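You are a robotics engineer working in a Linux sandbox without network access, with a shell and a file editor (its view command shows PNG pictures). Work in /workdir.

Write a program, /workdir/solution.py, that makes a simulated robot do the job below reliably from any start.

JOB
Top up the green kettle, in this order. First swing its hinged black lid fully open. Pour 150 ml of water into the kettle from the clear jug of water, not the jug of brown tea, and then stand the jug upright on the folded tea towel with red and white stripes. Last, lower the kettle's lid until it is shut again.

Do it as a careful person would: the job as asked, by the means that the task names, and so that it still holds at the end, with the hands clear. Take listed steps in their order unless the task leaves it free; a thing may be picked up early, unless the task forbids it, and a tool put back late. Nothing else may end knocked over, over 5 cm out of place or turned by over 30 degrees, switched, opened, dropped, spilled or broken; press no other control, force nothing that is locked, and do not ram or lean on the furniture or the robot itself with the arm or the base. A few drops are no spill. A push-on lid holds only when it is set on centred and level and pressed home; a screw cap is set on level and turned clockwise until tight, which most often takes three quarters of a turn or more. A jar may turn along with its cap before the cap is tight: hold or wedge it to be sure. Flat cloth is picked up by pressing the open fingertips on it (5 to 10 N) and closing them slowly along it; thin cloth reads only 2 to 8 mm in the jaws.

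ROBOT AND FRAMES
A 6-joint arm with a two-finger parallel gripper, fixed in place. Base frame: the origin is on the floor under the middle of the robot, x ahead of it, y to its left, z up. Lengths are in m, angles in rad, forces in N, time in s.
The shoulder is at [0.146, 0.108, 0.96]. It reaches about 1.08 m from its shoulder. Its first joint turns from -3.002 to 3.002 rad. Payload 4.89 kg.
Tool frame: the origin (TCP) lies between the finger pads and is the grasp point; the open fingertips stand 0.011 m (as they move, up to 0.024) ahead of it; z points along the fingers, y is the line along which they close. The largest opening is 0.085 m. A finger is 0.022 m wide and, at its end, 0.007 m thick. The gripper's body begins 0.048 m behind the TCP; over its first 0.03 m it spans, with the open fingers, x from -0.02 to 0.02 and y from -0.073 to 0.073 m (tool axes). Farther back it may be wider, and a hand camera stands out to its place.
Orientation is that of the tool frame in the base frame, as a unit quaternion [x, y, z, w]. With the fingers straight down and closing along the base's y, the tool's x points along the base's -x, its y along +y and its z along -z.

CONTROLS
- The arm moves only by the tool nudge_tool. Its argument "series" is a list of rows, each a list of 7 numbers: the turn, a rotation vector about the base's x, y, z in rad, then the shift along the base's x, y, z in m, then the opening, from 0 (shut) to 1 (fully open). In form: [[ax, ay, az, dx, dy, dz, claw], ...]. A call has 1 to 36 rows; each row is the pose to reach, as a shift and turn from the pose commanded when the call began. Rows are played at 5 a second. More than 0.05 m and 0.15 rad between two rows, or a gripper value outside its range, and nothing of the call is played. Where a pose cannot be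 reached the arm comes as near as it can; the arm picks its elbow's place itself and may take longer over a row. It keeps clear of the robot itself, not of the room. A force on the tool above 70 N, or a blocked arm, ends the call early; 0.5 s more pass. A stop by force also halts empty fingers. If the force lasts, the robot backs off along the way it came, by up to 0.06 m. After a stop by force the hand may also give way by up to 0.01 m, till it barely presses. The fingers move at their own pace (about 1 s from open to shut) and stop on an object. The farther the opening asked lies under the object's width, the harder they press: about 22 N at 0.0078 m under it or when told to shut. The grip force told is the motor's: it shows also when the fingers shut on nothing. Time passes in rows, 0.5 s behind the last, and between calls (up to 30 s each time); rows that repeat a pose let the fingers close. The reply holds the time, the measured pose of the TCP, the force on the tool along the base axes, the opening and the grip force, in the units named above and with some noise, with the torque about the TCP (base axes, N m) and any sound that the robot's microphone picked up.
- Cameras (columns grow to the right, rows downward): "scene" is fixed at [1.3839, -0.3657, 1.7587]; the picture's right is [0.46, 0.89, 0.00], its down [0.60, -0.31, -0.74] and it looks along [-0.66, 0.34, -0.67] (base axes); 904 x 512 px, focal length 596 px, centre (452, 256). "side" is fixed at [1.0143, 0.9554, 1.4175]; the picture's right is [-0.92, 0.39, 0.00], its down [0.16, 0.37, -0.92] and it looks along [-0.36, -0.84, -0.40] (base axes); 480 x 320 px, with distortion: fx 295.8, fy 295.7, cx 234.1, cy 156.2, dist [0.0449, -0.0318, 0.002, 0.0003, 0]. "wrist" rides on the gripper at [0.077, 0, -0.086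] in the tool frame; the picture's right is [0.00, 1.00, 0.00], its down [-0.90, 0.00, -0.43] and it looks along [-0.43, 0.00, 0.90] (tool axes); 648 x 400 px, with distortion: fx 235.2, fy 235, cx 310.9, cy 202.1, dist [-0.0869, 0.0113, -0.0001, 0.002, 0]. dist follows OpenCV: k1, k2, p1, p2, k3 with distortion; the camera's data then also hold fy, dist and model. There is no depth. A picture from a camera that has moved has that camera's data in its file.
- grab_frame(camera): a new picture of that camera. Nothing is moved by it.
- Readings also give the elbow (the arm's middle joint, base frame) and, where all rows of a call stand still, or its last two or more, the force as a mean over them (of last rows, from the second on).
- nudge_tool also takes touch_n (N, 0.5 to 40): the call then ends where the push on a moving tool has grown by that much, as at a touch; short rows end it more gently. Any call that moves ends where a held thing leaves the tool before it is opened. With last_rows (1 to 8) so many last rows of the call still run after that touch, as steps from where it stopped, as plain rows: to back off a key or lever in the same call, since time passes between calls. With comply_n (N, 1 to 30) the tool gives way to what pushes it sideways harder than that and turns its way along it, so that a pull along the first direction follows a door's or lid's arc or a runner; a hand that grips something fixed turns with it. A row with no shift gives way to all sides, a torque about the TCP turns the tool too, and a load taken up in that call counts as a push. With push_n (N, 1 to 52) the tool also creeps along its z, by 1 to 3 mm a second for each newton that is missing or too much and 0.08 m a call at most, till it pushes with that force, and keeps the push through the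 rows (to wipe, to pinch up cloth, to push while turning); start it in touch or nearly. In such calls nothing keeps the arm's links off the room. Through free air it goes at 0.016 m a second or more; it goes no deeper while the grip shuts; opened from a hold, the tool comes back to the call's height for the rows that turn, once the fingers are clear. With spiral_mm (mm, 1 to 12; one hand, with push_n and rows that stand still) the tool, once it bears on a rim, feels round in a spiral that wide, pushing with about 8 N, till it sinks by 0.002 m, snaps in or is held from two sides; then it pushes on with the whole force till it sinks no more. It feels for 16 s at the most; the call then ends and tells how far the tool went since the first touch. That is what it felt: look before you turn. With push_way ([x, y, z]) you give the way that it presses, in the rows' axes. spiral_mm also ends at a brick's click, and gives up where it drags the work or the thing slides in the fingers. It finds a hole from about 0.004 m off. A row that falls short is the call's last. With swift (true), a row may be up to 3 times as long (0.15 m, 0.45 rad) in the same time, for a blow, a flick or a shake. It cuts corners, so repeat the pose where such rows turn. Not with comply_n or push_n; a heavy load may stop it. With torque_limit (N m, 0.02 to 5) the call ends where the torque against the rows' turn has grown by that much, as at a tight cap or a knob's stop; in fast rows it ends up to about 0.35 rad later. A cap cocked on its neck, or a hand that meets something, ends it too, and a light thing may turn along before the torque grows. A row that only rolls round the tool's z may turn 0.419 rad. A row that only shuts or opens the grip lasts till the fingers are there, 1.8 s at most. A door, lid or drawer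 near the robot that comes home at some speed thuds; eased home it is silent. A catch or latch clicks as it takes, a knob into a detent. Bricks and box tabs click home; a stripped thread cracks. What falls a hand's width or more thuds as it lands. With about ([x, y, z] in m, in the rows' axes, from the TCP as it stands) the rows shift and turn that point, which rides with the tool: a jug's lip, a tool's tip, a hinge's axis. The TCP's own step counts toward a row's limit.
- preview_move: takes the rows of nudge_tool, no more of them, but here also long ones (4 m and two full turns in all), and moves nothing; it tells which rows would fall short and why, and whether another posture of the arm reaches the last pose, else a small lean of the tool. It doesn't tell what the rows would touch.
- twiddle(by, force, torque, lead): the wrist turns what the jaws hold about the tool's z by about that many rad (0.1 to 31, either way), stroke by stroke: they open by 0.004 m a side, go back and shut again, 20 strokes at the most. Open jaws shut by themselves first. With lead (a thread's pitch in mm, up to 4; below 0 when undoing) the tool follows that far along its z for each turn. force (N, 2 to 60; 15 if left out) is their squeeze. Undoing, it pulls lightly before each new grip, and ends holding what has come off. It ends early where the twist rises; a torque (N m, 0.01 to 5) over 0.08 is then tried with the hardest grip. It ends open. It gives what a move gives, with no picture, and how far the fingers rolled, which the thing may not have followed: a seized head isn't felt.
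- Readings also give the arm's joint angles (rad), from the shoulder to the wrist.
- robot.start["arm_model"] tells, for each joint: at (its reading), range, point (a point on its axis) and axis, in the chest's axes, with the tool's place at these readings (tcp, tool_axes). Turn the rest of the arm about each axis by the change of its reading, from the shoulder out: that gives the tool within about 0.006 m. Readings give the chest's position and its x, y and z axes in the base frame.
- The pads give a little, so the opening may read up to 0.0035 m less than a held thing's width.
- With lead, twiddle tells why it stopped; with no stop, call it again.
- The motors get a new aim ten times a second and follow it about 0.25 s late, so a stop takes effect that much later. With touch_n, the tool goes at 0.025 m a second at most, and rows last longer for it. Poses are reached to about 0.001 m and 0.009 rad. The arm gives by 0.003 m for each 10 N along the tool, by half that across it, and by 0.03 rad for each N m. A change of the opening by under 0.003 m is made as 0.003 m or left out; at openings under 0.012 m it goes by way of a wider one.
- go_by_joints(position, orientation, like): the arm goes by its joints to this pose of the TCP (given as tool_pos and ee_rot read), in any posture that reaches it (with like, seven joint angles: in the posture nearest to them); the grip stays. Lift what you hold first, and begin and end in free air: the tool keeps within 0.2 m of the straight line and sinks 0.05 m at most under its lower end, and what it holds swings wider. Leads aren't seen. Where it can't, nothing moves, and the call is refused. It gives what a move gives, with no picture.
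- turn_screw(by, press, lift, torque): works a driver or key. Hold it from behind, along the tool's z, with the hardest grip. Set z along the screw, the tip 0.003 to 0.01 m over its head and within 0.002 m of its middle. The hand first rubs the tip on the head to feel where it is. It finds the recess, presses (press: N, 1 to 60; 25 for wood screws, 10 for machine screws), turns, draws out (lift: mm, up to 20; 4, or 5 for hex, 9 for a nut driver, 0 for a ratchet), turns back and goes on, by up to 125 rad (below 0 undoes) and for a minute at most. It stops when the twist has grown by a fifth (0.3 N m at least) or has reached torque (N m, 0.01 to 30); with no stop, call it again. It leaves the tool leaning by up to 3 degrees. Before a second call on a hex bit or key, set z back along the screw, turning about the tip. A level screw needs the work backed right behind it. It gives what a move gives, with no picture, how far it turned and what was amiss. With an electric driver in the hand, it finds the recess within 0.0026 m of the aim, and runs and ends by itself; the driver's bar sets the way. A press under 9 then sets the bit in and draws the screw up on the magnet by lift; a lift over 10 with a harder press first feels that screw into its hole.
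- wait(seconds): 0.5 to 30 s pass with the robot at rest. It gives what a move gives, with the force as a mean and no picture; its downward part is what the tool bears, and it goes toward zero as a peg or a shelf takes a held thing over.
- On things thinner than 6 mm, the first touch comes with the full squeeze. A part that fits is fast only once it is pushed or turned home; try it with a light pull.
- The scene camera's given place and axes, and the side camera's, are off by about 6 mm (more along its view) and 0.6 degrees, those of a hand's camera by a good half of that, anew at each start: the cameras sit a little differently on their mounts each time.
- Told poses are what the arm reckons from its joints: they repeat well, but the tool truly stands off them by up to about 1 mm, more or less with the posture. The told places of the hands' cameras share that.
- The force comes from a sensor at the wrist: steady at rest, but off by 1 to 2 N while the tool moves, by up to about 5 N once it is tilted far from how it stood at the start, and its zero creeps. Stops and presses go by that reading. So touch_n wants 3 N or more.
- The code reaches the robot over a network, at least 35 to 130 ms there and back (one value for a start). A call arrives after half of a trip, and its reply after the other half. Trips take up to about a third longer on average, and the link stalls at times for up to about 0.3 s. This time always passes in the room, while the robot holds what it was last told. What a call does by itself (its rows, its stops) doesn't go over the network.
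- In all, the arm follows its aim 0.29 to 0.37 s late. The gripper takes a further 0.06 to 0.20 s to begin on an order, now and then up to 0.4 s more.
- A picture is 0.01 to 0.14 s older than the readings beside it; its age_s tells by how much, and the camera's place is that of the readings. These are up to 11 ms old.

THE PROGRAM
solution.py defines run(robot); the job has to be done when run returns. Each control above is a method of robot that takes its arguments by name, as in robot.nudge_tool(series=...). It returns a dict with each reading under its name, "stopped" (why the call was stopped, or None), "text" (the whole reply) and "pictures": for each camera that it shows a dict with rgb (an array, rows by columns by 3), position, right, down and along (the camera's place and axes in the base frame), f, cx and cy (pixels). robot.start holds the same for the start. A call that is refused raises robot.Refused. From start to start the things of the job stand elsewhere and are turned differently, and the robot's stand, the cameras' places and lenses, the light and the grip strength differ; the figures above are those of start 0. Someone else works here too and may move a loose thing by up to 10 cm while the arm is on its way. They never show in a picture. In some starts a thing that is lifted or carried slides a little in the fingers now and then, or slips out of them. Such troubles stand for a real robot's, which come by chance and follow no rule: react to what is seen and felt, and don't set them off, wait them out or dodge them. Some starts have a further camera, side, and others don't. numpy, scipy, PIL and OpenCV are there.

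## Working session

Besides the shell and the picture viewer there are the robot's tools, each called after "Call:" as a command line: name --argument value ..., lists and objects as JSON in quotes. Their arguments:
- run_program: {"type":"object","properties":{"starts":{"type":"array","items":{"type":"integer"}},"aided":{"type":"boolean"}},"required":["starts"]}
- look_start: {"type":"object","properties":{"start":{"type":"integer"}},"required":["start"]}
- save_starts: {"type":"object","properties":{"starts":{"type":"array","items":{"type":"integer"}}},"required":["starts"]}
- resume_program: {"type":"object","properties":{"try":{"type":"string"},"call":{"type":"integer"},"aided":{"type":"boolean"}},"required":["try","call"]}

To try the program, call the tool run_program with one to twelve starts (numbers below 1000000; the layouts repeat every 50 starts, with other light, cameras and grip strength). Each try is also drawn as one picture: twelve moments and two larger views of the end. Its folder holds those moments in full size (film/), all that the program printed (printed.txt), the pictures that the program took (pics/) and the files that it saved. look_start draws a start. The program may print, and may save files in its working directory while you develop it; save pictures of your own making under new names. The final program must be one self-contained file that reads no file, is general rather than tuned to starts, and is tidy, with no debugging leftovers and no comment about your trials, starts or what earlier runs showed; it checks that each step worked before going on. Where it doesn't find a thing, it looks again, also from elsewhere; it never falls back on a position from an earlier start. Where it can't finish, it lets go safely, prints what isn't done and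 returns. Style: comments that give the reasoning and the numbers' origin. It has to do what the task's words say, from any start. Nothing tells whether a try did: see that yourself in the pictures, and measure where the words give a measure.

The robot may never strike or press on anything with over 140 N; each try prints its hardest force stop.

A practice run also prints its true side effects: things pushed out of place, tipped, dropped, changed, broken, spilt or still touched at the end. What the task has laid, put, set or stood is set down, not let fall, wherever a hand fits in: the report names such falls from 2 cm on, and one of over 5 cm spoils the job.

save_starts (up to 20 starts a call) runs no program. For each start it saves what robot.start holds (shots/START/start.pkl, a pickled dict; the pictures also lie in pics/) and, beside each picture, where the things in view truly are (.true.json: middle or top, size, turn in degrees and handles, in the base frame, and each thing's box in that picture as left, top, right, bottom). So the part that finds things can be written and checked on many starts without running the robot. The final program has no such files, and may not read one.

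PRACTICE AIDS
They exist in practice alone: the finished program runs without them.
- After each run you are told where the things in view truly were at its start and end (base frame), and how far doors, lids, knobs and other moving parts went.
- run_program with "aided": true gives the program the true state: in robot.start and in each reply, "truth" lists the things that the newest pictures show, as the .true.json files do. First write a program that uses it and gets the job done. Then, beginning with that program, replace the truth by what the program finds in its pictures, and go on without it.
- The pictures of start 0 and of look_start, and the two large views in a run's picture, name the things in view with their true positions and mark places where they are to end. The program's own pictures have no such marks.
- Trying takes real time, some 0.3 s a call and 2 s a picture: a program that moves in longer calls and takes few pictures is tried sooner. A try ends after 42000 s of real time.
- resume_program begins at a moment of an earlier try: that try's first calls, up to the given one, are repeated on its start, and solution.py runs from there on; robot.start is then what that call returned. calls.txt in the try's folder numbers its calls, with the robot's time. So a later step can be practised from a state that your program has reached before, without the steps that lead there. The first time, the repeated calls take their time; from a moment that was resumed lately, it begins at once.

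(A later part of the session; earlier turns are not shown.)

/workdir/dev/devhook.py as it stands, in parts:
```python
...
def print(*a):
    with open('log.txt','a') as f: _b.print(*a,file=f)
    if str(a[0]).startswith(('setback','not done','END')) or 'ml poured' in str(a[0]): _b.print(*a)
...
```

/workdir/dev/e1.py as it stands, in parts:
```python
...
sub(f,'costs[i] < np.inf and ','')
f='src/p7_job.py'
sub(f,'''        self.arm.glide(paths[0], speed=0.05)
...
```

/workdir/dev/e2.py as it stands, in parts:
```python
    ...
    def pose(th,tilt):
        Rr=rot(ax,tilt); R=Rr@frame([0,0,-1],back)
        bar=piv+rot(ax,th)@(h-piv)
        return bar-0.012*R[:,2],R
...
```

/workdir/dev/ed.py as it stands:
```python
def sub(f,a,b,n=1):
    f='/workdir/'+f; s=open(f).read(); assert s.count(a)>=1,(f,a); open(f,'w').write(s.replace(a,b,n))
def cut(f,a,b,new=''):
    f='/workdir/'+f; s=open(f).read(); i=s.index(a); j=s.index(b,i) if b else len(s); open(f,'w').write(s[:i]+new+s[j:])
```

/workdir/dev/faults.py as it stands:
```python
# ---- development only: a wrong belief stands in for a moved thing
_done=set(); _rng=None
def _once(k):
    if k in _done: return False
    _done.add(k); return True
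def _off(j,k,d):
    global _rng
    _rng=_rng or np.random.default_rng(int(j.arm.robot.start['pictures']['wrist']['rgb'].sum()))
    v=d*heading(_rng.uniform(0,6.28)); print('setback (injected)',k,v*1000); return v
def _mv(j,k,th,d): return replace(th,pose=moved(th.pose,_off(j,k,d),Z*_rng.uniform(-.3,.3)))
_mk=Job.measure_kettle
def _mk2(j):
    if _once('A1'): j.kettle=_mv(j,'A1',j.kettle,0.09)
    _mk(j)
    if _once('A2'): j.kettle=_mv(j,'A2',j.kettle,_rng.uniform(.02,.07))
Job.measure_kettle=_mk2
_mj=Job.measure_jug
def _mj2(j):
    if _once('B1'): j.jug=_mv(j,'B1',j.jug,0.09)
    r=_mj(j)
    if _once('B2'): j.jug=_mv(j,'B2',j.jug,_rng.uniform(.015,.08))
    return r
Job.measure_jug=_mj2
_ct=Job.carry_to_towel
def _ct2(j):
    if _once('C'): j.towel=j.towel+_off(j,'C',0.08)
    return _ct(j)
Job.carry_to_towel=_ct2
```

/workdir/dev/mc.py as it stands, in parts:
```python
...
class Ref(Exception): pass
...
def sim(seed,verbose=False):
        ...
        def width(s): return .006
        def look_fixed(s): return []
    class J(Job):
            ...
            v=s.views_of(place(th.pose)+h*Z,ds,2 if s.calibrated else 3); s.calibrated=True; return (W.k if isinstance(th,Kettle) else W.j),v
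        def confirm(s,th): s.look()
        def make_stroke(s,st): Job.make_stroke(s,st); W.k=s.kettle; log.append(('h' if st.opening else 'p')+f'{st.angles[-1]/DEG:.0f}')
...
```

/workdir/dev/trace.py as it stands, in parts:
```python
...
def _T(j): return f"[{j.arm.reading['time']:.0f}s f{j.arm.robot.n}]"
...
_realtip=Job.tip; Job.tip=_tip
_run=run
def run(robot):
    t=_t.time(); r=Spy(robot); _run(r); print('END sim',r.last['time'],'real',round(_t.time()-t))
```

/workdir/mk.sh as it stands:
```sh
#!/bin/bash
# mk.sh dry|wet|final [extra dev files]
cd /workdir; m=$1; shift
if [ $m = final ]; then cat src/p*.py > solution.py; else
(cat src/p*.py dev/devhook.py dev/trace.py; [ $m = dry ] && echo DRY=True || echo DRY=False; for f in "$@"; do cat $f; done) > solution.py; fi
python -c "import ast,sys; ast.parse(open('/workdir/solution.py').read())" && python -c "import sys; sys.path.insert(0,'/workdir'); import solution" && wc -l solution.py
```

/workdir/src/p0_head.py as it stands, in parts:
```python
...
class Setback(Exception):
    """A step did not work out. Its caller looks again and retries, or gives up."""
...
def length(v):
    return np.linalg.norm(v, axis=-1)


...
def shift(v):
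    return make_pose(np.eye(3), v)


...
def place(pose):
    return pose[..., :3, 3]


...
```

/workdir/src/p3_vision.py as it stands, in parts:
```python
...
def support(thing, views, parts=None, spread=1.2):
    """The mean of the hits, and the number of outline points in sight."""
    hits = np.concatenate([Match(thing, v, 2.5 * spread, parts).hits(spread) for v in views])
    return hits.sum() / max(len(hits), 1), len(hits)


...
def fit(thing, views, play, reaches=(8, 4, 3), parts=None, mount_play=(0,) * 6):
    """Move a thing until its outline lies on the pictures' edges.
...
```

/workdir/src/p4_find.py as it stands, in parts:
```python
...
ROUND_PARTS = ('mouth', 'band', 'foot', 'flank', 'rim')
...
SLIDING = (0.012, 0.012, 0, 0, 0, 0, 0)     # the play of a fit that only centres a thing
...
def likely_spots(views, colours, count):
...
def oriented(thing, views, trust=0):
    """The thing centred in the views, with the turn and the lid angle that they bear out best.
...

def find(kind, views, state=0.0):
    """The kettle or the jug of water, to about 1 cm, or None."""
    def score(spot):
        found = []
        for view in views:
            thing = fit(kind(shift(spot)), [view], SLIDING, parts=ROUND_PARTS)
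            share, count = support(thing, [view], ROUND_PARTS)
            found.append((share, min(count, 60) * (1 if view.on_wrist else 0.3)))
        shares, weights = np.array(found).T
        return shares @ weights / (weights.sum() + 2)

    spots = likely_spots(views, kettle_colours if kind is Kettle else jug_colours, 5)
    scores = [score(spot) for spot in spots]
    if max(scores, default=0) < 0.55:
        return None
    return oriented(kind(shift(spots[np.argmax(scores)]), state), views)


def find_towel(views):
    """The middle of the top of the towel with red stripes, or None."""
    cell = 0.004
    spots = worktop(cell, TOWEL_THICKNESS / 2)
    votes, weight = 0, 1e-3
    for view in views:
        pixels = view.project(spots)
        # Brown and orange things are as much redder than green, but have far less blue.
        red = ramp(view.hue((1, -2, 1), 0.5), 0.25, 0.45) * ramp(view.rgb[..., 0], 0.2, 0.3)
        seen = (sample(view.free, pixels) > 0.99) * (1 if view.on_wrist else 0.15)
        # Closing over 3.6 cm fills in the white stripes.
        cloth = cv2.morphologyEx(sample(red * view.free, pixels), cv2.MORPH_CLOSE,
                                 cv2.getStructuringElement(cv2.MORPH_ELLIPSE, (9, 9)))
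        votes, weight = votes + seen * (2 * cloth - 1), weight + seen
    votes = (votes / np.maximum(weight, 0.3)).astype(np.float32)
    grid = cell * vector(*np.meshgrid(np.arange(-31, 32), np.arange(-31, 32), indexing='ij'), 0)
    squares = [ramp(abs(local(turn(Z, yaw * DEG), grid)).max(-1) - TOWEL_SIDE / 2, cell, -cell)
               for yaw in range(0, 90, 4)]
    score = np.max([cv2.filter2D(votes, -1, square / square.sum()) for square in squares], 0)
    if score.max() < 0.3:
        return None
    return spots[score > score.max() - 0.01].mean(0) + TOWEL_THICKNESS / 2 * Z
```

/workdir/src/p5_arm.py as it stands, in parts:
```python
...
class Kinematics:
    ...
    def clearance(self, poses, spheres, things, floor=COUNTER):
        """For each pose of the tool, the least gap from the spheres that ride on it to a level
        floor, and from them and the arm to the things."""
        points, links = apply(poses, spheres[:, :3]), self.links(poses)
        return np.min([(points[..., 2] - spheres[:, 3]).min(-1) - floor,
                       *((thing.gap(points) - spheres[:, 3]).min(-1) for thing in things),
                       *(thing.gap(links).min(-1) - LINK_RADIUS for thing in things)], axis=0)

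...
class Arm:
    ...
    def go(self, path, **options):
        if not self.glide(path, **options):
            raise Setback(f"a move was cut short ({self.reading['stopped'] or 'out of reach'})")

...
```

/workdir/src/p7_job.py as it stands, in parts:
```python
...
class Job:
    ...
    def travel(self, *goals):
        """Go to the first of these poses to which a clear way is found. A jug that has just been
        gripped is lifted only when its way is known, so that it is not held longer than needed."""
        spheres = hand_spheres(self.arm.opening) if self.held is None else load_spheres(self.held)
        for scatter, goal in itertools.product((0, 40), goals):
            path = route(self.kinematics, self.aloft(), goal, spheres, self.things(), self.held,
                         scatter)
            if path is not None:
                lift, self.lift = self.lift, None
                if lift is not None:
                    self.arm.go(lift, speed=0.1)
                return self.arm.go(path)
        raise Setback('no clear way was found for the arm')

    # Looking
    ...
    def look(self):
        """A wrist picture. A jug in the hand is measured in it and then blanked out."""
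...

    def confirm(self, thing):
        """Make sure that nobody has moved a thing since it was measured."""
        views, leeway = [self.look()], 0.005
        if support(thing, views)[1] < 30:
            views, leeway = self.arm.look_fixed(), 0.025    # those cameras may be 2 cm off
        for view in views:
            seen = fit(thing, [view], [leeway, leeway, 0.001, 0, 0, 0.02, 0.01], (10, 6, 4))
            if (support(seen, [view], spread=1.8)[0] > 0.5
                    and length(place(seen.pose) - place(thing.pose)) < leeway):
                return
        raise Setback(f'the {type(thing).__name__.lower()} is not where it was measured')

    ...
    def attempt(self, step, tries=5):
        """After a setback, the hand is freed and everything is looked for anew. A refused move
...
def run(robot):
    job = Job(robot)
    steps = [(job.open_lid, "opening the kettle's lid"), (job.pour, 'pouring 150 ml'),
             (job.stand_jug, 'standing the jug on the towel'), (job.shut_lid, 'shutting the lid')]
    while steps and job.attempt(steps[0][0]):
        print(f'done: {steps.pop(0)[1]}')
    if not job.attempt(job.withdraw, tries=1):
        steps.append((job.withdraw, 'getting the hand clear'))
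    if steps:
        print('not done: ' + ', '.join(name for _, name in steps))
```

Call:
run_program --starts '[54,70,72,80,82,86]'

```text
start 54: the program ran to its end; ended at 276 s after 148 calls; force stops 0; side effects: none; picture: runs/030_start54/film.png
truly, at the start (base frame, m): kettle lid middle [0.756, -0.174, 1.071], turned to -0.0 degrees (shut 0.0, open 95.0); water jug middle [0.726, 0.084, 0.935], turned -154.0 degrees; kettle middle [0.732, -0.16, 0.967], turned 150.0 degrees; folded tea towel middle [0.807, 0.449, 0.878], turned 147.0 degrees
truly, at the end (base frame, m): kettle lid middle [0.756, -0.173, 1.071], turned to -0.0 degrees (shut 0.0, open 95.0); water jug middle [0.794, 0.434, 0.952], turned -129.0 degrees; kettle middle [0.733, -0.16, 0.967], turned 150.0 degrees; folded tea towel middle [0.807, 0.449, 0.878], turned 148.0 degrees
truly, parts that move: kettle lid turns from 0 (shut) to 95 (open) degrees: -0 at the start, -0 to 95 on the way, -0 at the end; kettle eighty five degree key slides from 0 (shut) to 3 (open) mm: -0 at the start, -0 to -0 on the way, -0 at the end; kettle hundred degree key slides from 0 (shut) to 3 (open) mm: -0 at the start, -0 to -0 on the way, -0 at the end; kettle forty five degree key slides from 0 (shut) to 3 (open) mm: -0 at the start, -0 to -0 on the way, -0 at the end
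setback (injected) slip
setback: the jug has slipped out of the hand
148 ml poured
END sim 275.7 real 1182

start 70: the program ran to its end; ended at 322 s after 177 calls; force stops 0; side effects: none; picture: runs/030_start70/film.png
truly, at the start (base frame, m): kettle lid middle [0.825, -0.202, 1.071], turned to -0.0 degrees (shut 0.0, open 95.0); water jug middle [0.775, 0.078, 0.935], turned -34.0 degrees; kettle middle [0.829, -0.229, 0.967], turned -81.0 degrees; folded tea towel middle [0.849, 0.358, 0.878], turned 56.0 degrees
truly, at the end (base frame, m): kettle lid middle [0.824, -0.202, 1.071], turned to -0.0 degrees (shut 0.0, open 95.0); water jug middle [0.825, 0.353, 0.952], turned 179.0 degrees; kettle middle [0.829, -0.229, 0.967], turned -79.0 degrees; folded tea towel middle [0.849, 0.358, 0.878], turned 57.0 degrees
truly, parts that move: kettle lid turns from 0 (shut) to 95 (open) degrees: -0 at the start, -0 to 95 on the way, -0 at the end; peninsula top drawer slides from 0 (shut) to 450 (open) mm: 0 at the start, 0 to 0 on the way, 0 at the end
setback (injected) slip
setback: the jug has slipped out of the hand
146 ml poured
END sim 321.7 real 1289

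start 72: the program ran to its end; ended at 317 s after 179 calls; force stops 0; side effects: none; picture: runs/030_start72/film.png
truly, at the start (base frame, m): kettle lid middle [0.761, -0.275, 1.071], turned to -0.0 degrees (shut 0.0, open 95.0); water jug middle [0.787, 0.038, 0.935], turned -122.0 degrees; kettle middle [0.785, -0.261, 0.967], turned 29.0 degrees; folded tea towel middle [0.903, 0.365, 0.878], turned 147.0 degrees
truly, at the end (base frame, m): kettle lid middle [0.76, -0.276, 1.071], turned to -0.0 degrees (shut 0.0, open 95.0); water jug middle [0.856, 0.361, 0.952], turned 167.0 degrees; kettle middle [0.783, -0.261, 0.967], turned 32.0 degrees; folded tea towel middle [0.903, 0.365, 0.878], turned 147.0 degrees
truly, parts that move: kettle lid turns from 0 (shut) to 95 (open) degrees: -0 at the start, -0 to 95 on the way, -0 at the end; kettle hundred degree key slides from 0 (shut) to 3 (open) mm: -0 at the start, -0 to -0 on the way, -0 at the end; kettle eighty five degree key slides from 0 (shut) to 3 (open) mm: -0 at the start, -0 to -0 on the way, -0 at the end; kettle forty five degree key slides from 0 (shut) to 3 (open) mm: -0 at the start, -0 to -0 on the way, -0 at the end
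setback (injected) slip
setback: the jug has slipped out of the hand
145 ml poured
END sim 317.1 real 1287

start 80: the program ran to its end; ended at 267 s after 138 calls; force stops 0; side effects: none; picture: runs/030_start80/film.png
truly, at the start (base frame, m): kettle lid middle [0.79, -0.348, 1.071], turned to -0.0 degrees (shut 0.0, open 95.0); water jug middle [0.897, 0.224, 0.935], turned 1.0 degrees; kettle middle [0.766, -0.336, 0.967], turned 154.0 degrees; folded tea towel middle [0.793, 0.474, 0.878], turned 137.0 degrees
truly, at the end (base frame, m): kettle lid middle [0.789, -0.347, 1.071], turned to -0.0 degrees (shut 0.0, open 95.0); water jug middle [0.814, 0.479, 0.952], turned 17.0 degrees; kettle middle [0.765, -0.335, 0.967], turned 153.0 degrees; folded tea towel middle [0.793, 0.474, 0.878], turned 137.0 degrees
truly, parts that move: kettle lid turns from 0 (shut) to 95 (open) degrees: -0 at the start, -0 to 95 on the way, -0 at the end; kettle forty five degree key slides from 0 (shut) to 3 (open) mm: -0 at the start, -0 to -0 on the way, -0 at the end; kettle eighty five degree key slides from 0 (shut) to 3 (open) mm: -0 at the start, -0 to -0 on the way, -0 at the end; kettle hundred degree key slides from 0 (shut) to 3 (open) mm: -0 at the start, -0 to -0 on the way, -0 at the end
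setback (injected) slip
setback: the jug has slipped out of the hand
143 ml poured
END sim 267.1 real 1193

start 82: the program ran to its end; ended at 289 s after 148 calls; force stops 0; side effects: none; picture: runs/030_start82/film.png
truly, at the start (base frame, m): kettle lid middle [0.812, -0.245, 1.071], turned to -0.0 degrees (shut 0.0, open 95.0); water jug middle [0.849, -0.047, 0.935], turned -174.0 degrees; kettle middle [0.797, -0.268, 0.967], turned -122.0 degrees; folded tea towel middle [0.865, 0.14, 0.878], turned -175.0 degrees
truly, at the end (base frame, m): kettle lid middle [0.812, -0.246, 1.071], turned to -0.0 degrees (shut 0.0, open 95.0); water jug middle [0.84, 0.131, 0.952], turned -156.0 degrees; kettle middle [0.797, -0.268, 0.967], turned -124.0 degrees; folded tea towel middle [0.865, 0.14, 0.878], turned -175.0 degrees
truly, parts that move: kettle lid turns from 0 (shut) to 95 (open) degrees: -0 at the start, -0 to 95 on the way, -0 at the end; kettle hundred degree key slides from 0 (shut) to 3 (open) mm: -0 at the start, -0 to -0 on the way, -0 at the end; kettle eighty five degree key slides from 0 (shut) to 3 (open) mm: -0 at the start, -0 to -0 on the way, -0 at the end; kettle forty five degree key slides from 0 (shut) to 3 (open) mm: -0 at the start, -0 to -0 on the way, -0 at the end
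setback (injected) slip
setback: the jug has slipped out of the hand
156 ml poured
END sim 288.6 real 1293

start 86: the program ran to its end; ended at 265 s after 147 calls; force stops 0; side effects: none; picture: runs/030_start86/film.png
truly, at the start (base frame, m): kettle lid middle [0.715, -0.278, 1.071], turned to -0.0 degrees (shut 0.0, open 95.0); water jug middle [0.763, -0.085, 0.935], turned 58.0 degrees; kettle middle [0.706, -0.304, 0.967], turned -109.0 degrees; folded tea towel middle [0.686, 0.273, 0.878], turned -147.0 degrees
truly, at the end (base frame, m): kettle lid middle [0.715, -0.279, 1.071], turned to -0.0 degrees (shut 0.0, open 95.0); water jug middle [0.673, 0.288, 0.952], turned 128.0 degrees; kettle middle [0.707, -0.304, 0.967], turned -107.0 degrees; folded tea towel middle [0.687, 0.273, 0.878], turned -147.0 degrees
truly, parts that move: kettle lid turns from 0 (shut) to 95 (open) degrees: -0 at the start, -0 to 95 on the way, -0 at the end; kettle eighty five degree key slides from 0 (shut) to 3 (open) mm: -0 at the start, -0 to -0 on the way, -0 at the end; kettle hundred degree key slides from 0 (shut) to 3 (open) mm: -0 at the start, -0 to -0 on the way, -0 at the end; kettle forty five degree key slides from 0 (shut) to 3 (open) mm: -0 at the start, -0 to -0 on the way, -0 at the end
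setback (injected) slip
setback: the jug has slipped out of the hand
156 ml poured
END sim 264.9 real 1374
```

```bash
cd /workdir && grep -hE "measure Jug|TIP" runs/030*/log.txt | sed -E 's/ at .*mount [^]]*\]//' | cut -c1-110; cat > dev/faults3.py <<'E'
_po=Job.pour_once
def _po2(j):
    if _once('D'): j.kettle=_mv(j,'D',j.kettle,_rng.uniform(.03,.09))
    return _po(j)
Job.pour_once=_po2
E
./mk.sh wet dev/faults.py dev/faults3.py
```

```text
[75s f13] measure Jug [342, 344]
[139s f25] measure Jug [342, 344]
[169s f30] TIP water 335.0 amount 133.0 brim 54.8 peak 67.75 bearing [240.] beyond [6.] beside [0.] gap [14.] 
[186s f34] TIP water 199.1 amount 12.2 brim 64.2 peak 67.09 bearing [245.] beyond [6.] beside [0.] gap [14.] s
[220s f40] measure Jug [189, 189]
[100s f17] measure Jug [334, 333]
[159s f29] measure Jug [336, 338]
[188s f34] TIP water 327.7 amount 133.0 brim 55.3 peak 68.27 bearing [190.] beyond [6.] beside [0.] gap [24.] 
[205s f38] TIP water 193.9 amount 14.2 brim 64.6 peak 67.69 bearing [190.] beyond [6.] beside [0.] gap [24.] s
[239s f44] measure Jug [181, 187]
[99s f17] measure Jug [356, 358]
[158s f29] measure Jug [350, 350]
[184s f34] TIP water 349.7 amount 133.0 brim 53.7 peak 66.70 bearing [110.] beyond [6.] beside [0.] gap [14.] 
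[201s f38] TIP water 218.1 amount 16.4 brim 62.8 peak 66.23 bearing [115.] beyond [6.] beside [0.] gap [14.] s
[233s f44] measure Jug [188, 200]
[74s f13] measure Jug [463, 467]
[140s f25] measure Jug [462, 461]
[177s f30] TIP water 459.9 amount 133.0 brim 44.5 peak 59.52 bearing [65.] beyond [6.] beside [0.] gap [14.] s
[213s f36] measure Jug [331, 330]
[81s f13] measure Jug [349, 350]
[148s f25] measure Jug [350, 351]
[182s f30] TIP water 344.5 amount 133.0 brim 54.1 peak 67.07 bearing [145.] beyond [6.] beside [0.] gap [24.] 
[200s f34] TIP water 207.4 amount 10.9 brim 63.6 peak 66.34 bearing [140.] beyond [6.] beside [0.] gap [24.] s
[237s f41] measure Jug [189, 198]
[71s f13] measure Jug [449, 441]
[131s f25] measure Jug [447, 448]
[165s f32] TIP water 441.2 amount 133.0 brim 46.2 peak 60.68 bearing [160.] beyond [6.] beside [0.] gap [24.] 
[178s f35] TIP water 301.9 amount 8.8 brim 57.0 peak 59.88 bearing [160.] beyond [6.] beside [0.] gap [24.] sh
[210s f41] measure Jug [288, 293]
1747 solution.py
```

Call:
run_program --starts '[71,74,76,78,83,87]'

```text
start 71: the program ran to its end; ended at 421 s after 241 calls; force stops 0; side effects: none; picture: runs/031_start71/film.png
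truly, at the start (base frame, m): kettle lid middle [0.666, -0.238, 1.071], turned to -0.0 degrees (shut 0.0, open 95.0); water jug middle [0.717, 0.001, 0.935], turned 147.0 degrees; kettle middle [0.668, -0.265, 0.967], turned -85.0 degrees; folded tea towel middle [0.735, 0.425, 0.878], turned -153.0 degrees
truly, at the end (base frame, m): kettle lid middle [0.667, -0.237, 1.071], turned to -0.0 degrees (shut 0.0, open 95.0); water jug middle [0.722, 0.412, 0.952], turned -134.0 degrees; kettle middle [0.669, -0.264, 0.967], turned -84.0 degrees; folded tea towel middle [0.735, 0.425, 0.878], turned -153.0 degrees
truly, parts that move: kettle lid turns from 0 (shut) to 95 (open) degrees: -0 at the start, -0 to 95 on the way, -0 at the end; kettle hundred degree key slides from 0 (shut) to 3 (open) mm: -0 at the start, -0 to -0 on the way, -0 at the end; kettle eighty five degree key slides from 0 (shut) to 3 (open) mm: -0 at the start, -0 to -0 on the way, -0 at the end; kettle forty five degree key slides from 0 (shut) to 3 (open) mm: -0 at the start, -0 to -0 on the way, -0 at the end; peninsula top drawer slides from 0 (shut) to 450 (open) mm: 0 at the start, 0 to 0 on the way, 0 at the end
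setback (injected) A1 [-55.61  70.76   0.  ]
setback: the kettle is not where it was seen
setback (injected) A2 [30.79 -6.69  0.  ]
setback: the kettle is not where it was measured
setback (injected) B1 [ 15.41 -88.67   0.  ]
setback: the jug is not where it was seen
setback (injected) B2 [31.83 31.43  0.  ]
setback: the jug is not where it was measured
setback (injected) D [22.32 24.42  0.  ]
setback: the kettle is not where it was measured
150 ml poured
setback (injected) C [-73.34 -31.95   0.  ]
END sim 421.0 real 1413

start 74: the program ran to its end; ended at 453 s after 246 calls; force stops 0; side effects: kettle was pushed out of place; picture: runs/031_start74/film.png
truly, at the start (base frame, m): kettle lid middle [0.774, -0.323, 1.071], turned to -0.0 degrees (shut 0.0, open 95.0); water jug middle [0.717, -0.04, 0.935], turned 2.0 degrees; kettle middle [0.78, -0.297, 0.967], turned 77.0 degrees; folded tea towel middle [0.822, 0.137, 0.878], turned 91.0 degrees
truly, at the end (base frame, m): kettle lid middle [0.783, -0.362, 1.071], turned to -0.0 degrees (shut 0.0, open 95.0); water jug middle [0.807, 0.122, 0.952], turned -133.0 degrees; kettle middle [0.761, -0.346, 0.967], turned 146.0 degrees; folded tea towel middle [0.823, 0.137, 0.878], turned 91.0 degrees
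truly, parts that move: kettle lid turns from 0 (shut) to 95 (open) degrees: -0 at the start, -0 to 95 on the way, -0 at the end; kettle forty five degree key slides from 0 (shut) to 3 (open) mm: -0 at the start, -0 to -0 on the way, -0 at the end; kettle eighty five degree key slides from 0 (shut) to 3 (open) mm: -0 at the start, -0 to -0 on the way, -0 at the end; kettle hundred degree key slides from 0 (shut) to 3 (open) mm: -0 at the start, -0 to -0 on the way, -0 at the end; peninsula top drawer slides from 0 (shut) to 450 (open) mm: 0 at the start, 0 to 0 on the way, 0 at the end
setback (injected) A1 [ 85.48 -28.16   0.  ]
setback: the kettle is not where it was seen
setback (injected) A2 [ 34.72 -30.66   0.  ]
setback: the kettle is not where it was measured
setback (injected) B1 [-84.98  29.65   0.  ]
setback: the jug is not where it was seen
setback (injected) B2 [-13.07  29.41   0.  ]
setback: the jug is not where it was measured
setback (injected) D [58.13 51.12  0.  ]
setback: the kettle is not where it was measured
154 ml poured
setback (injected) C [ 76.4  -23.73   0.  ]
END sim 452.5 real 1346

start 76: the program ran to its end; ended at 506 s after 279 calls; force stops 0; side effects: none; picture: runs/031_start76/film.png
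truly, at the start (base frame, m): kettle lid middle [0.746, -0.264, 1.071], turned to -0.0 degrees (shut 0.0, open 95.0); water jug middle [0.73, 0.011, 0.935], turned 104.0 degrees; kettle middle [0.742, -0.237, 0.967], turned 99.0 degrees; folded tea towel middle [0.801, 0.363, 0.878], turned -149.0 degrees
truly, at the end (base frame, m): kettle lid middle [0.747, -0.261, 1.071], turned to -0.0 degrees (shut 0.0, open 95.0); water jug middle [0.79, 0.383, 0.952], turned 121.0 degrees; kettle middle [0.742, -0.234, 0.967], turned 101.0 degrees; folded tea towel middle [0.801, 0.363, 0.878], turned -149.0 degrees
truly, parts that move: kettle lid turns from 0 (shut) to 95 (open) degrees: -0 at the start, -0 to 95 on the way, -0 at the end; kettle hundred degree key slides from 0 (shut) to 3 (open) mm: -0 at the start, -0 to -0 on the way, -0 at the end; kettle eighty five degree key slides from 0 (shut) to 3 (open) mm: -0 at the start, -0 to -0 on the way, -0 at the end; kettle forty five degree key slides from 0 (shut) to 3 (open) mm: -0 at the start, -0 to -0 on the way, -0 at the end
setback (injected) A1 [-45.69 -77.54   0.  ]
setback: the kettle is not where it was seen
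setback (injected) A2 [-40.88  11.29   0.  ]
setback: the kettle is not where it was measured
setback (injected) B1 [-15.03  88.74   0.  ]
setback: the jug is not where it was seen
setback (injected) B2 [-24.77 -71.15   0.  ]
setback: the jug is not where it was measured
setback (injected) D [-53.38  13.62   0.  ]
setback: the kettle is not where it was measured
146 ml poured
setback (injected) C [36.9  70.98  0.  ]
END sim 506.3 real 1519

start 78: the program ran to its end; ended at 426 s after 225 calls; force stops 0; side effects: none; picture: runs/031_start78/film.png
truly, at the start (base frame, m): kettle lid middle [0.78, -0.219, 1.071], turned to -0.0 degrees (shut 0.0, open 95.0); water jug middle [0.794, -0.034, 0.935], turned -122.0 degrees; kettle middle [0.78, -0.246, 0.967], turned -90.0 degrees; folded tea towel middle [0.858, 0.3, 0.878], turned -139.0 degrees
truly, at the end (base frame, m): kettle lid middle [0.78, -0.219, 1.071], turned to -0.0 degrees (shut 0.0, open 95.0); water jug middle [0.853, 0.276, 0.952], turned -111.0 degrees; kettle middle [0.78, -0.246, 0.967], turned -90.0 degrees; folded tea towel middle [0.858, 0.3, 0.878], turned -139.0 degrees
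truly, parts that move: kettle lid turns from 0 (shut) to 95 (open) degrees: -0 at the start, -0 to 95 on the way, -0 at the end; kettle hundred degree key slides from 0 (shut) to 3 (open) mm: -0 at the start, -0 to -0 on the way, -0 at the end; kettle eighty five degree key slides from 0 (shut) to 3 (open) mm: -0 at the start, -0 to -0 on the way, -0 at the end; kettle forty five degree key slides from 0 (shut) to 3 (open) mm: -0 at the start, -0 to -0 on the way, -0 at the end
setback (injected) A1 [16.99 88.38  0.  ]
setback: the kettle is not where it was seen
setback (injected) A2 [ -8.83 -34.7    0.  ]
setback: the kettle is not where it was measured
setback (injected) B1 [-68.31 -58.6    0.  ]
setback: the jug is not where it was seen
setback (injected) B2 [ 35.29 -16.61   0.  ]
setback: the jug is not where it was measured
setback (injected) D [-42.99  -9.81   0.  ]
setback: the kettle is not where it was measured
149 ml poured
setback (injected) C [ 15.99 -78.39   0.  ]
END sim 425.8 real 1377

start 83: the program ran to its end; ended at 401 s after 226 calls; force stops 0; side effects: none; picture: runs/031_start83/film.png
truly, at the start (base frame, m): kettle lid middle [0.677, -0.31, 1.071], turned to -0.0 degrees (shut 0.0, open 95.0); water jug middle [0.742, -0.057, 0.935], turned 4.0 degrees; kettle middle [0.697, -0.291, 0.967], turned 44.0 degrees; folded tea towel middle [0.708, 0.226, 0.878], turned 45.0 degrees
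truly, at the end (base frame, m): kettle lid middle [0.672, -0.322, 1.071], turned to -0.0 degrees (shut 0.0, open 95.0); water jug middle [0.731, 0.234, 0.952], turned 23.0 degrees; kettle middle [0.691, -0.303, 0.967], turned 44.0 degrees; folded tea towel middle [0.708, 0.226, 0.878], turned 45.0 degrees
truly, parts that move: kettle lid turns from 0 (shut) to 95 (open) degrees: -0 at the start, -0 to 94.4 on the way, -0 at the end; kettle forty five degree key slides from 0 (shut) to 3 (open) mm: -0 at the start, -0 to -0 on the way, -0 at the end; kettle hundred degree key slides from 0 (shut) to 3 (open) mm: -0 at the start, -0 to -0 on the way, -0 at the end; kettle eighty five degree key slides from 0 (shut) to 3 (open) mm: -0 at the start, -0 to -0 on the way, -0 at the end
setback (injected) A1 [ 83.3  -34.07   0.  ]
setback: the kettle is not where it was seen
setback (injected) A2 [ 57.33 -19.32   0.  ]
setback: the kettle is not where it was measured
setback (injected) B1 [-72.72 -53.02   0.  ]
setback: the jug is not where it was seen
setback (injected) B2 [-68.42  -6.08   0.  ]
setback: the jug is not where it was measured
setback (injected) D [-62.56  46.32   0.  ]
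setback: the kettle is not where it was measured
148 ml poured
setback (injected) C [-51.39  61.32   0.  ]
END sim 400.7 real 1376

start 87: the program ran to its end; ended at 520 s after 275 calls; force stops 0; side effects: none; picture: runs/031_start87/film.png
truly, at the start (base frame, m): kettle lid middle [0.702, -0.288, 1.071], turned to -0.0 degrees (shut 0.0, open 95.0); water jug middle [0.733, -0.052, 0.935], turned -116.0 degrees; kettle middle [0.729, -0.288, 0.967], turned 1.0 degrees; folded tea towel middle [0.752, 0.407, 0.878], turned 155.0 degrees
truly, at the end (base frame, m): kettle lid middle [0.702, -0.289, 1.071], turned to -0.0 degrees (shut 0.0, open 95.0); water jug middle [0.736, 0.42, 0.952], turned 132.0 degrees; kettle middle [0.729, -0.288, 0.967], turned 3.0 degrees; folded tea towel middle [0.752, 0.407, 0.878], turned 155.0 degrees
truly, parts that move: kettle lid turns from 0 (shut) to 95 (open) degrees: -0 at the start, -0 to 95 on the way, -0 at the end; kettle hundred degree key slides from 0 (shut) to 3 (open) mm: -0 at the start, -0 to -0 on the way, -0 at the end; kettle eighty five degree key slides from 0 (shut) to 3 (open) mm: -0 at the start, -0 to -0 on the way, -0 at the end; kettle forty five degree key slides from 0 (shut) to 3 (open) mm: -0 at the start, -0 to -0 on the way, -0 at the end; peninsula top drawer slides from 0 (shut) to 450 (open) mm: 0 at the start, 0 to 0 on the way, 0 at the end
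setback (injected) A1 [-82.29  36.46   0.  ]
setback: the kettle is not where it was seen
setback (injected) A2 [ 36.76 -59.01   0.  ]
setback: the kettle is not where it was measured
setback (injected) B1 [-76.83 -46.87   0.  ]
setback: the jug is not where it was seen
setback (injected) B2 [  0.48 -21.04   0.  ]
setback: the jug is not where it was measured
setback (injected) D [-72.85 -50.32   0.  ]
setback: the kettle is not where it was measured
144 ml poured
setback (injected) C [79.97  2.19  0.  ]
END sim 520.0 real 1461
```

```bash
cd /workdir && for s in 74 83; do echo == $s; sed -E 's/ mount [^]]*\]//' runs/031_start$s/log.txt | cut -c1-190 | head -62; done
```

```text
== 74
  find_towel 0.1s [827.2 136.4 887. ]
[8s f4] locate True at [ 779.95 -326.26  870.  ] yaw 78.0 tilt 0.0 lid 0.0 | at [701.13 -43.33 870.  ] yaw 3.0 tilt 0.0 | towel [827.2 136.4 887. ]
setback (injected) A1 [ 85.48 -28.16   0.  ]
setback: the kettle is not where it was seen
  find_towel 0.1s [827.2 136.4 887. ]
[40s f11] locate True at [ 748.48 -359.23  870.  ] yaw 120.0 tilt 0.0 lid 0.0 | at [700.89 -43.28 870.  ] yaw 3.0 tilt 0.0 | towel [827.2 136.4 887. ]
[57s f14] measure Kettle at [ 744.   -355.02  870.35] yaw 119.6 tilt 0.0 lid -0.1 sup ['0.78/289', '0.72/282', '0.75/280']
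setback (injected) A2 [ 34.72 -30.66   0.  ]
  lid_stroke 0.0s hold -0>97 el [65.81 27.1 ]
[65s f15] confirm Kettle 0.25/222 1.6 mm
setback: the kettle is not where it was measured
  find_towel 0.1s [822. 138. 887.]
[78s f19] locate True at [ 744.05 -356.01  870.  ] yaw 120.0 tilt 0.0 lid 0.0 | at [696.81 -40.99 870.  ] yaw 3.0 tilt 0.0 | towel [822. 138. 887.]
[90s f21] measure Kettle at [ 744.2  -354.86  870.44] yaw 119.7 tilt 0.0 lid -0.2 sup ['0.78/291', '0.74/282']
  lid_stroke 0.0s hold -0>97 el [70.2 28. ]
[96s f22] confirm Kettle 0.74/278 1.1 mm
  glide [0.025, 5] True None [-0.3, -0.1, 0.0] left [ 0.24 -0.59  0.04]
[101s f23] confirm Kettle 0.78/238 0.4 mm
  shut 0.0081 33.0 [-0.2, -1.0, 1.0]
  glide [0.022, 0.25, 15] True None [1.5, -1.1, 4.9] left [ 0.23  0.18 -1.16]
[126s f25] measure Kettle at [ 744.61 -354.71  869.66] yaw 120.0 tilt 0.0 lid 94.1 sup ['0.70/272', '0.67/312']
done: opening the kettle's lid
setback (injected) B1 [-84.98  29.65   0.  ]
setback: the jug is not where it was seen
  find_towel 0.1s [822. 138. 887.]
[146s f31] locate True at [ 744.63 -355.94  870.  ] yaw 120.0 tilt 0.0 lid 95.0 | at [696.92 -41.29 870.  ] yaw 3.0 tilt 0.0 | towel [822. 138. 887.]
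[158s f33] measure Kettle at [ 744.72 -354.91  869.36] yaw 121.0 tilt 0.0 lid 94.5 sup ['0.70/307', '0.66/278']
[169s f35] measure Jug at [696.83 -40.69 869.61] yaw 2.2 tilt 0.1 sup ['0.71/242', '0.82/196'] [364, 365]
setback (injected) B2 [-13.07  29.41   0.  ]
  plan_grasp 9.7s around -100 lean 4 bite 52
[183s f36] confirm Jug 0.21/164 1.2 mm
setback: the jug is not where it was measured
  find_towel 0.1s [822. 138. 887.]
[194s f40] locate True at [ 744.75 -355.69  870.  ] yaw 120.0 tilt 0.0 lid 95.0 | at [697.12 -41.04 870.  ] yaw 3.0 tilt 0.0 | towel [822. 138. 887.]
[205s f42] measure Kettle at [ 744.69 -354.8   869.38] yaw 120.3 tilt 0.0 lid 95.2 sup ['0.66/307', '0.67/278']
[216s f44] measure Jug at [696.84 -40.67 869.58] yaw 2.2 tilt 0.1 sup ['0.72/242', '0.82/196'] [362, 364]
  plan_grasp 9.2s around -100 lean 4 bite 52
[231s f45] confirm Jug 0.86/164 0.7 mm
  glide [0.025, 5] True None [0.0, -0.2, 0.1] left [ 0.32 -0.05  0.1 ]
[236s f46] confirm Jug 0.85/119 1.2 mm
  shut 0.0053 31.9 [-0.8, 1.3, 0.3]
[238s f47] inhand 0.75 bite 52.3 tilt 0.1/None w 5.3 ml 387.2
[243s f48] inhand 0.92 bite 52.3 tilt 0.9/None w 5.3 ml 355.4
setback (injected) D [58.13 51.12  0.  ]
[247s f49] inhand 0.91 bite 52.8 tilt 2.7/None w 5.3 ml 362.7
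[247s f49] confirm Kettle 0.35/65 4.7 mm
setback: the kettle is not where it was measured
  glide [0.012, 4] False stopped in row 16: the force on the tool changed b [-0.2, -0.3, -2.4] left [ 0.59 -0.56 -9.24]
  find_towel 0.1s [822. 138. 887.]
[272s f53] locate True at [ 783.54 -362.34  870.  ] yaw 147.0 tilt 0.0 lid 63.3 | at [696.94 -40.2  870.  ] yaw 0.0 tilt 0.0 | towel [822. 138. 887.]
[286s f55] measure Kettle at [ 783.82 -361.3   869.58] yaw 145.6 tilt 0.0 lid 63.6 sup ['0.71/270', '0.72/298']
  lid_stroke 0.0s hold 64>97 el [46.37 28.  ]
[292s f56] confirm Kettle 0.78/253 0.1 mm
  glide [0.025, 5] True None [-0.2, 0.9, 0.5] left [ 0.51  0.51 -0.14]
[296s f57] confirm Kettle 0.78/249 0.2 mm
  shut 0.0077 33.0 [-0.7, 1.4, 0.8]
  glide [0.022, 0.25, 15] True None [0.4, -0.8, 3.4] left [-0.6   0.27 -1.42]
[315s f59] measure Kettle at [ 782.83 -360.59  869.79] yaw 146.2 tilt 0.0 lid 94.5 sup ['0.67/273', '0.67/295']
[326s f61] measure Jug at [697.16 -39.31 869.67] yaw 0.0 tilt 0.1 sup ['0.81/240', '0.85/203'] [365, 368]
  plan_grasp 9.2s around -70 lean 4 bite 52
[342s f62] confirm Jug 0.81/218 0.3 mm
  glide [0.025, 5] True None [-0.4, -0.4, 0.3] left [-0.17  0.37  0.06]
== 83
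  find_towel 0.1s [710. 222. 887.]
[9s f4] locate True at [ 674.83 -310.6   870.  ] yaw 45.0 tilt 0.0 lid 0.0 | at [719.29 -61.24 870.  ] yaw 3.0 tilt 0.0 | towel [710. 222. 887.]
setback (injected) A1 [ 83.3  -34.07   0.  ]
setback: the kettle is not where it was seen
  find_towel 0.1s [710. 222. 887.]
[39s f11] locate True at [ 666.75 -324.9   870.  ] yaw 42.0 tilt 0.0 lid 0.0 | at [719.42 -61.55 870.  ] yaw 3.0 tilt 0.0 | towel [710. 222. 887.]
[56s f14] measure Kettle at [ 668.7  -322.81  870.83] yaw 43.6 tilt 0.0 lid -0.1 sup ['0.77/273', '0.75/286', '0.82/230']
setback (injected) A2 [ 57.33 -19.32   0.  ]
  lid_stroke 0.0s hold -0>97 el [55.99 46.32]
[66s f15] confirm Kettle 0.22/263 1.7 mm
setback: the kettle is not where it was measured
  find_towel 0.1s [706. 226. 887.]
[78s f19] locate True at [ 667.15 -323.87  870.  ] yaw 42.0 tilt 0.0 lid 0.0 | at [719.71 -59.33 870.  ] yaw 3.0 tilt 0.0 | towel [706. 226. 887.]
[90s f21] measure Kettle at [ 668.9  -322.81  870.68] yaw 43.4 tilt 0.0 lid -0.1 sup ['0.76/274', '0.75/286']
  lid_stroke 0.0s hold -0>97 el [55.99 37.03]
[98s f22] confirm Kettle 0.83/261 0.6 mm
  glide [0.025, 5] True None [-0.2, -0.5, 1.5] left [-0.5   0.09  0.01]
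[102s f23] confirm Kettle 0.79/228 0.3 mm
  shut 0.0079 36.8 [0.2, -2.1, 1.5]
  glide [0.022, 0.25, 15] True None [-1.7, -4.0, 2.2] left [ 0.47 -0.05 -0.93]
[126s f25] measure Kettle at [ 672.82 -319.89  870.03] yaw 44.5 tilt 0.0 lid 93.9 sup ['0.78/309', '0.73/226']
done: opening the kettle's lid
setback (injected) B1 [-72.72 -53.02   0.  ]
setback: the jug is not where it was seen
  find_towel 0.1s [706. 226. 887.]
[143s f31] locate True at [ 670.88 -320.64  870.  ] yaw 45.0 tilt 0.0 lid 93.0 | at [719.44 -59.25 870.  ] yaw 3.0 tilt 0.0 | towel [706. 226. 887.]
[155s f33] measure Kettle at [ 672.6  -320.08  869.4 ] yaw 44.3 tilt 0.0 lid 93.7 sup ['0.76/247', '0.72/297']
[164s f35] measure Jug at [720.29 -59.3  870.86] yaw 4.5 tilt 0.2 sup ['0.92/245', '0.85/245'] [374, 374]
setback (injected) B2 [-68.42  -6.08   0.  ]
  plan_grasp 5.6s around -40 lean 4 bite 52
[175s f36] confirm Jug 0.25/222 0.9 mm
setback: the jug is not where it was measured
  find_towel 0.1s [708. 226. 887.]
[187s f40] locate True at [ 670.97 -320.64  870.  ] yaw 45.0 tilt 0.0 lid 93.0 | at [719.76 -59.26 870.  ] yaw 3.0 tilt 0.0 | towel [708. 226. 887.]
[199s f42] measure Kettle at [ 672.44 -320.06  869.42] yaw 44.2 tilt 0.0 lid 93.7 sup ['0.76/247', '0.71/296']
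[208s f44] measure Jug at [720.17 -59.2  870.58] yaw 4.5 tilt 0.2 sup ['0.93/245', '0.86/245'] [375, 376]
  plan_grasp 4.9s around -40 lean 4 bite 52
[219s f45] confirm Jug 0.89/220 0.4 mm
  glide [0.025, 5] True None [0.7, 0.6, -0.5] left [-0.24 -0.02  0.37]
[225s f46] confirm Jug 0.87/181 0.8 mm
  shut 0.0064 36.9 [-0.1, 1.3, -0.4]
[226s f47] inhand 0.85 bite 52.1 tilt 0.3/None w 6.4 ml 369.6
setback (injected) D [-62.56  46.32   0.  ]
[234s f48] inhand 0.77 bite 51.5 tilt 0.4/None w 6.4 ml 370.0
[234s f48] confirm Kettle 0.01/43 1.8 mm
setback: the kettle is not where it was measured
  glide [0.012, 4] False stopped in row 16: the force on the tool changed b [0.4, 0.1, -4.1] left [-0.82  0.19 -9.39]
  find_towel 0.1s [708. 226. 887.]
[261s f52] locate True at [ 671.09 -320.88  870.  ] yaw 45.0 tilt 0.0 lid 93.0 | at [700.88 -57.76 870.  ] yaw -24.0 tilt 0.0 | towel [708. 226. 887.]
[274s f54] measure Kettle at [ 672.66 -320.12  869.38] yaw 44.2 tilt 0.0 lid 93.7 sup ['0.77/247', '0.73/296']
[282s f56] measure Jug at [701.31 -57.71 870.5 ] yaw -24.7 tilt 0.1 sup ['0.93/238', '0.87/245'] [374, 378]
  plan_grasp 4.9s around -40 lean 4 bite 52
[292s f57] confirm Jug 0.86/222 0.5 mm
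  glide [0.025, 5] True None [0.6, 0.6, -0.7] left [ 0.81 -0.56 -0.15]
[298s f58] confirm Jug 0.81/182 0.8 mm
  shut 0.0059 36.6 [0.6, 1.2, -0.4]
[300s f59] inhand 0.66 bite 52.3 tilt 0.1/None w 5.9 ml 371.2
[306s f60] inhand 0.79 bite 51.8 tilt 0.7/None w 5.9 ml 370.4
[306s f60] confirm Kettle 0.84/73 1.3 mm
[309s f61] inhand 0.84 bite 51.9 tilt 37.7/None w 5.9 ml None
[309s f61] confirm Kettle 0.61/173 1.7 mm
[309s f61] TIP water 371.2 amount 148.0 brim 52.1 peak 66.33 bearing [115.] beyond [6.] beside [0.] gap [14.] short [-21.65  12.5   60.  ]
```

View /workdir/runs/031_start74/film.png

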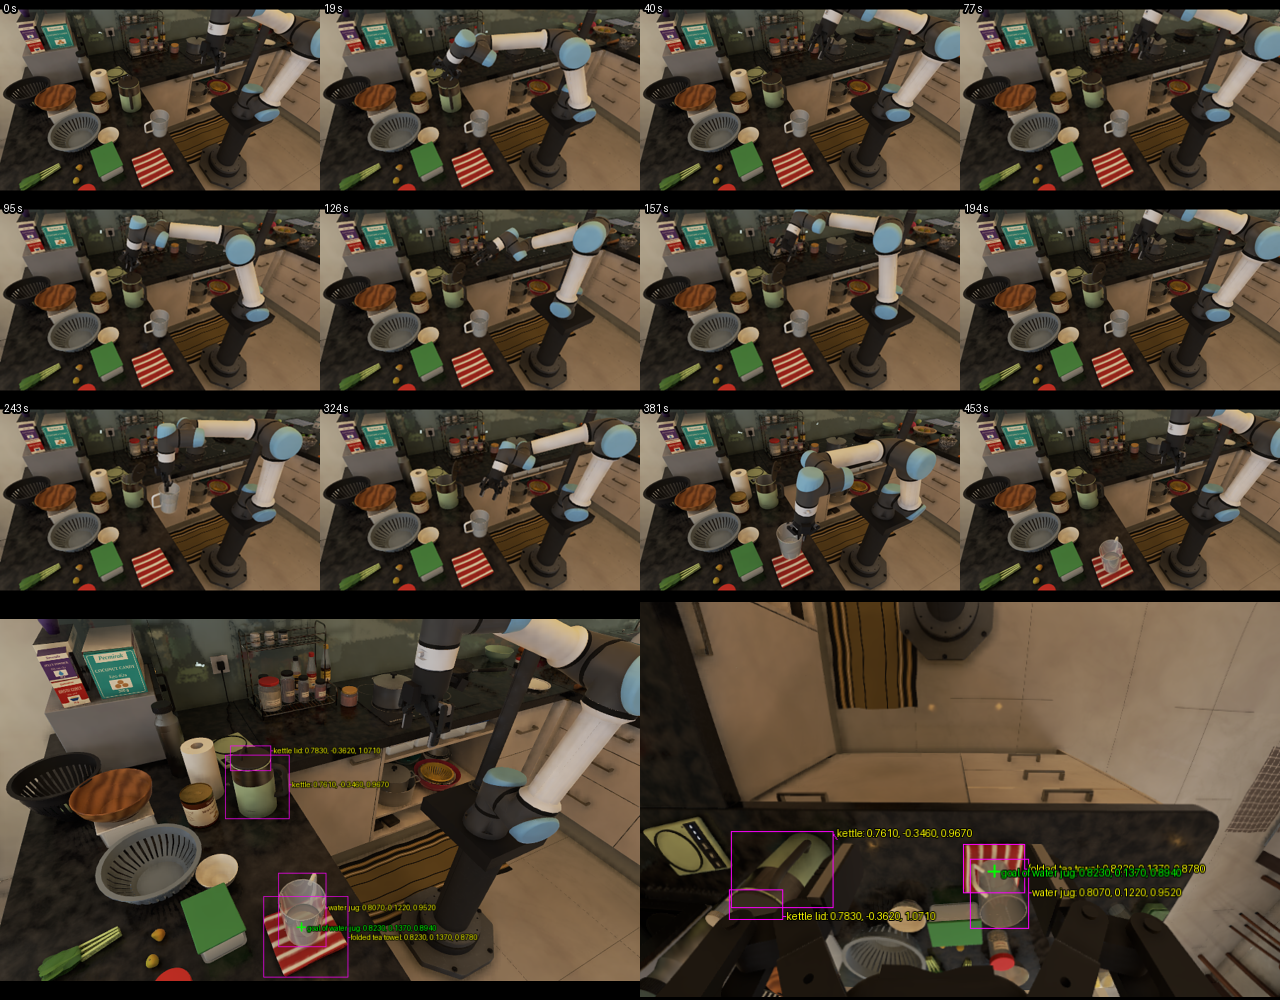

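```bash
cd /workdir && cp -r src src_bak_031 && python - <<'E'
import sys; sys.path.insert(0,'dev')
from ed import *
cut('src/p4_find.py','def find(kind','def find_towel','''def likeness(kind, spot, views):
    """How well the pictures bear out that a thing of this kind stands at about this spot."""
    found = []
    for view in views:
        thing = fit(kind(shift(spot)), [view], SLIDING, parts=ROUND_PARTS)
        share, count = support(thing, [view], ROUND_PARTS)
        found.append((share, min(count, 60) * (1 if view.on_wrist else 0.3)))
    shares, weights = np.array(found).T
    return shares @ weights / (weights.sum() + 2)


def find(kind, views, state=0.0, least=0.55):
    """The kettle or the jug of water, to about 1 cm, or None."""
    spots = likely_spots(views, kettle_colours if kind is Kettle else jug_colours, 5)
    scores = [likeness(kind, spot, views) for spot in spots]
    if max(scores, default=0) < least:
        return None
    return oriented(kind(shift(spots[np.argmax(scores)]), state), views)


''')
sub('src/p7_job.py','''                return self.arm.go(path)
        raise Setback('no clear way was found for the arm')
''','''                return self.go_warily(path, spheres)
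        raise Setback('no clear way was found for the arm')

    def go_warily(self, path, spheres):
        """Free moves pass over the jug, but not over the kettle, which somebody may have shifted
        by 0.1 m. So the arm halts for a look before it comes as near as that."""
        if self.kettle:
            near = self.kinematics.clearance(path, spheres, [self.kettle], floor=0) < 0.1
            if (halt := near.argmax()) > 1:
                self.arm.go(path[:halt])
                path = path[halt:]
            if near.any():
                self.watch_kettle()
        self.arm.go(path)
''')
sub('src/p7_job.py','''    def confirm(self, thing):''','''    def watch_kettle(self):
        """The arm may hide the kettle, so it counts as moved only if it shows better elsewhere."""
        views, spot = [self.look()] + self.arm.look_fixed(), place(self.kettle.pose)
        here = likeness(Kettle, spot, views)
        seen = here < 0.65 and find(Kettle, views, self.kettle.state, max(0.55, here + 0.15))
        if seen and 0.02 < length(place(seen.pose) - spot) < 0.13:
            self.kettle = seen
            raise Setback('the kettle has been moved')

    def confirm(self, thing):''')
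sub('src/p7_job.py','job.attempt(job.withdraw, tries=1)','job.attempt(job.withdraw, tries=2)')
sub('dev/trace.py','_run=run\n','''_wk=Job.watch_kettle
def _wk2(j):
    n=j.arm.robot.n; k=j.kettle; t=_t.process_time()
    try: _wk(j)
    finally:
        _pk.dump(dict(first=n+1,last=j.arm.robot.n,pose=k.pose,state=k.state,mount=j.arm.mount,width=j.arm.width(),jug=None if j.held is None else j.arm.pose@j.held,tool=j.arm.pose),open(f'w{n+1:03d}.pkl','wb'))
        print(_T(j),'watch',f'{_t.process_time()-t:.1f}s')
Job.watch_kettle=_wk2
_run=run
''')
sub('dev/mc.py','        def confirm(s,th)','        def watch_kettle(s): s.look()\n        def confirm(s,th)')
E
./mk.sh wet; python dev/mc.py 600 606 | cut -c1-200; df -h /workdir | tail -1
```

```text
1745 solution.py
600 k [ 0.73 -0.31] 150 j [0.66 0.2 ] -168 372 t [0.8  0.47] h97 pour(235,6,0,14) h-2 arm 124 84 169 laden 30 cpu 8
606 k [ 0.83 -0.12] -60 j [0.65 0.04] 69 342 t [0.72 0.22] h60 p97 pour(215,6,0,14) p60 h-2 arm 42 56 31 laden 28 cpu 7
/dev/vda        252G  4.3G   77G   6% /
```

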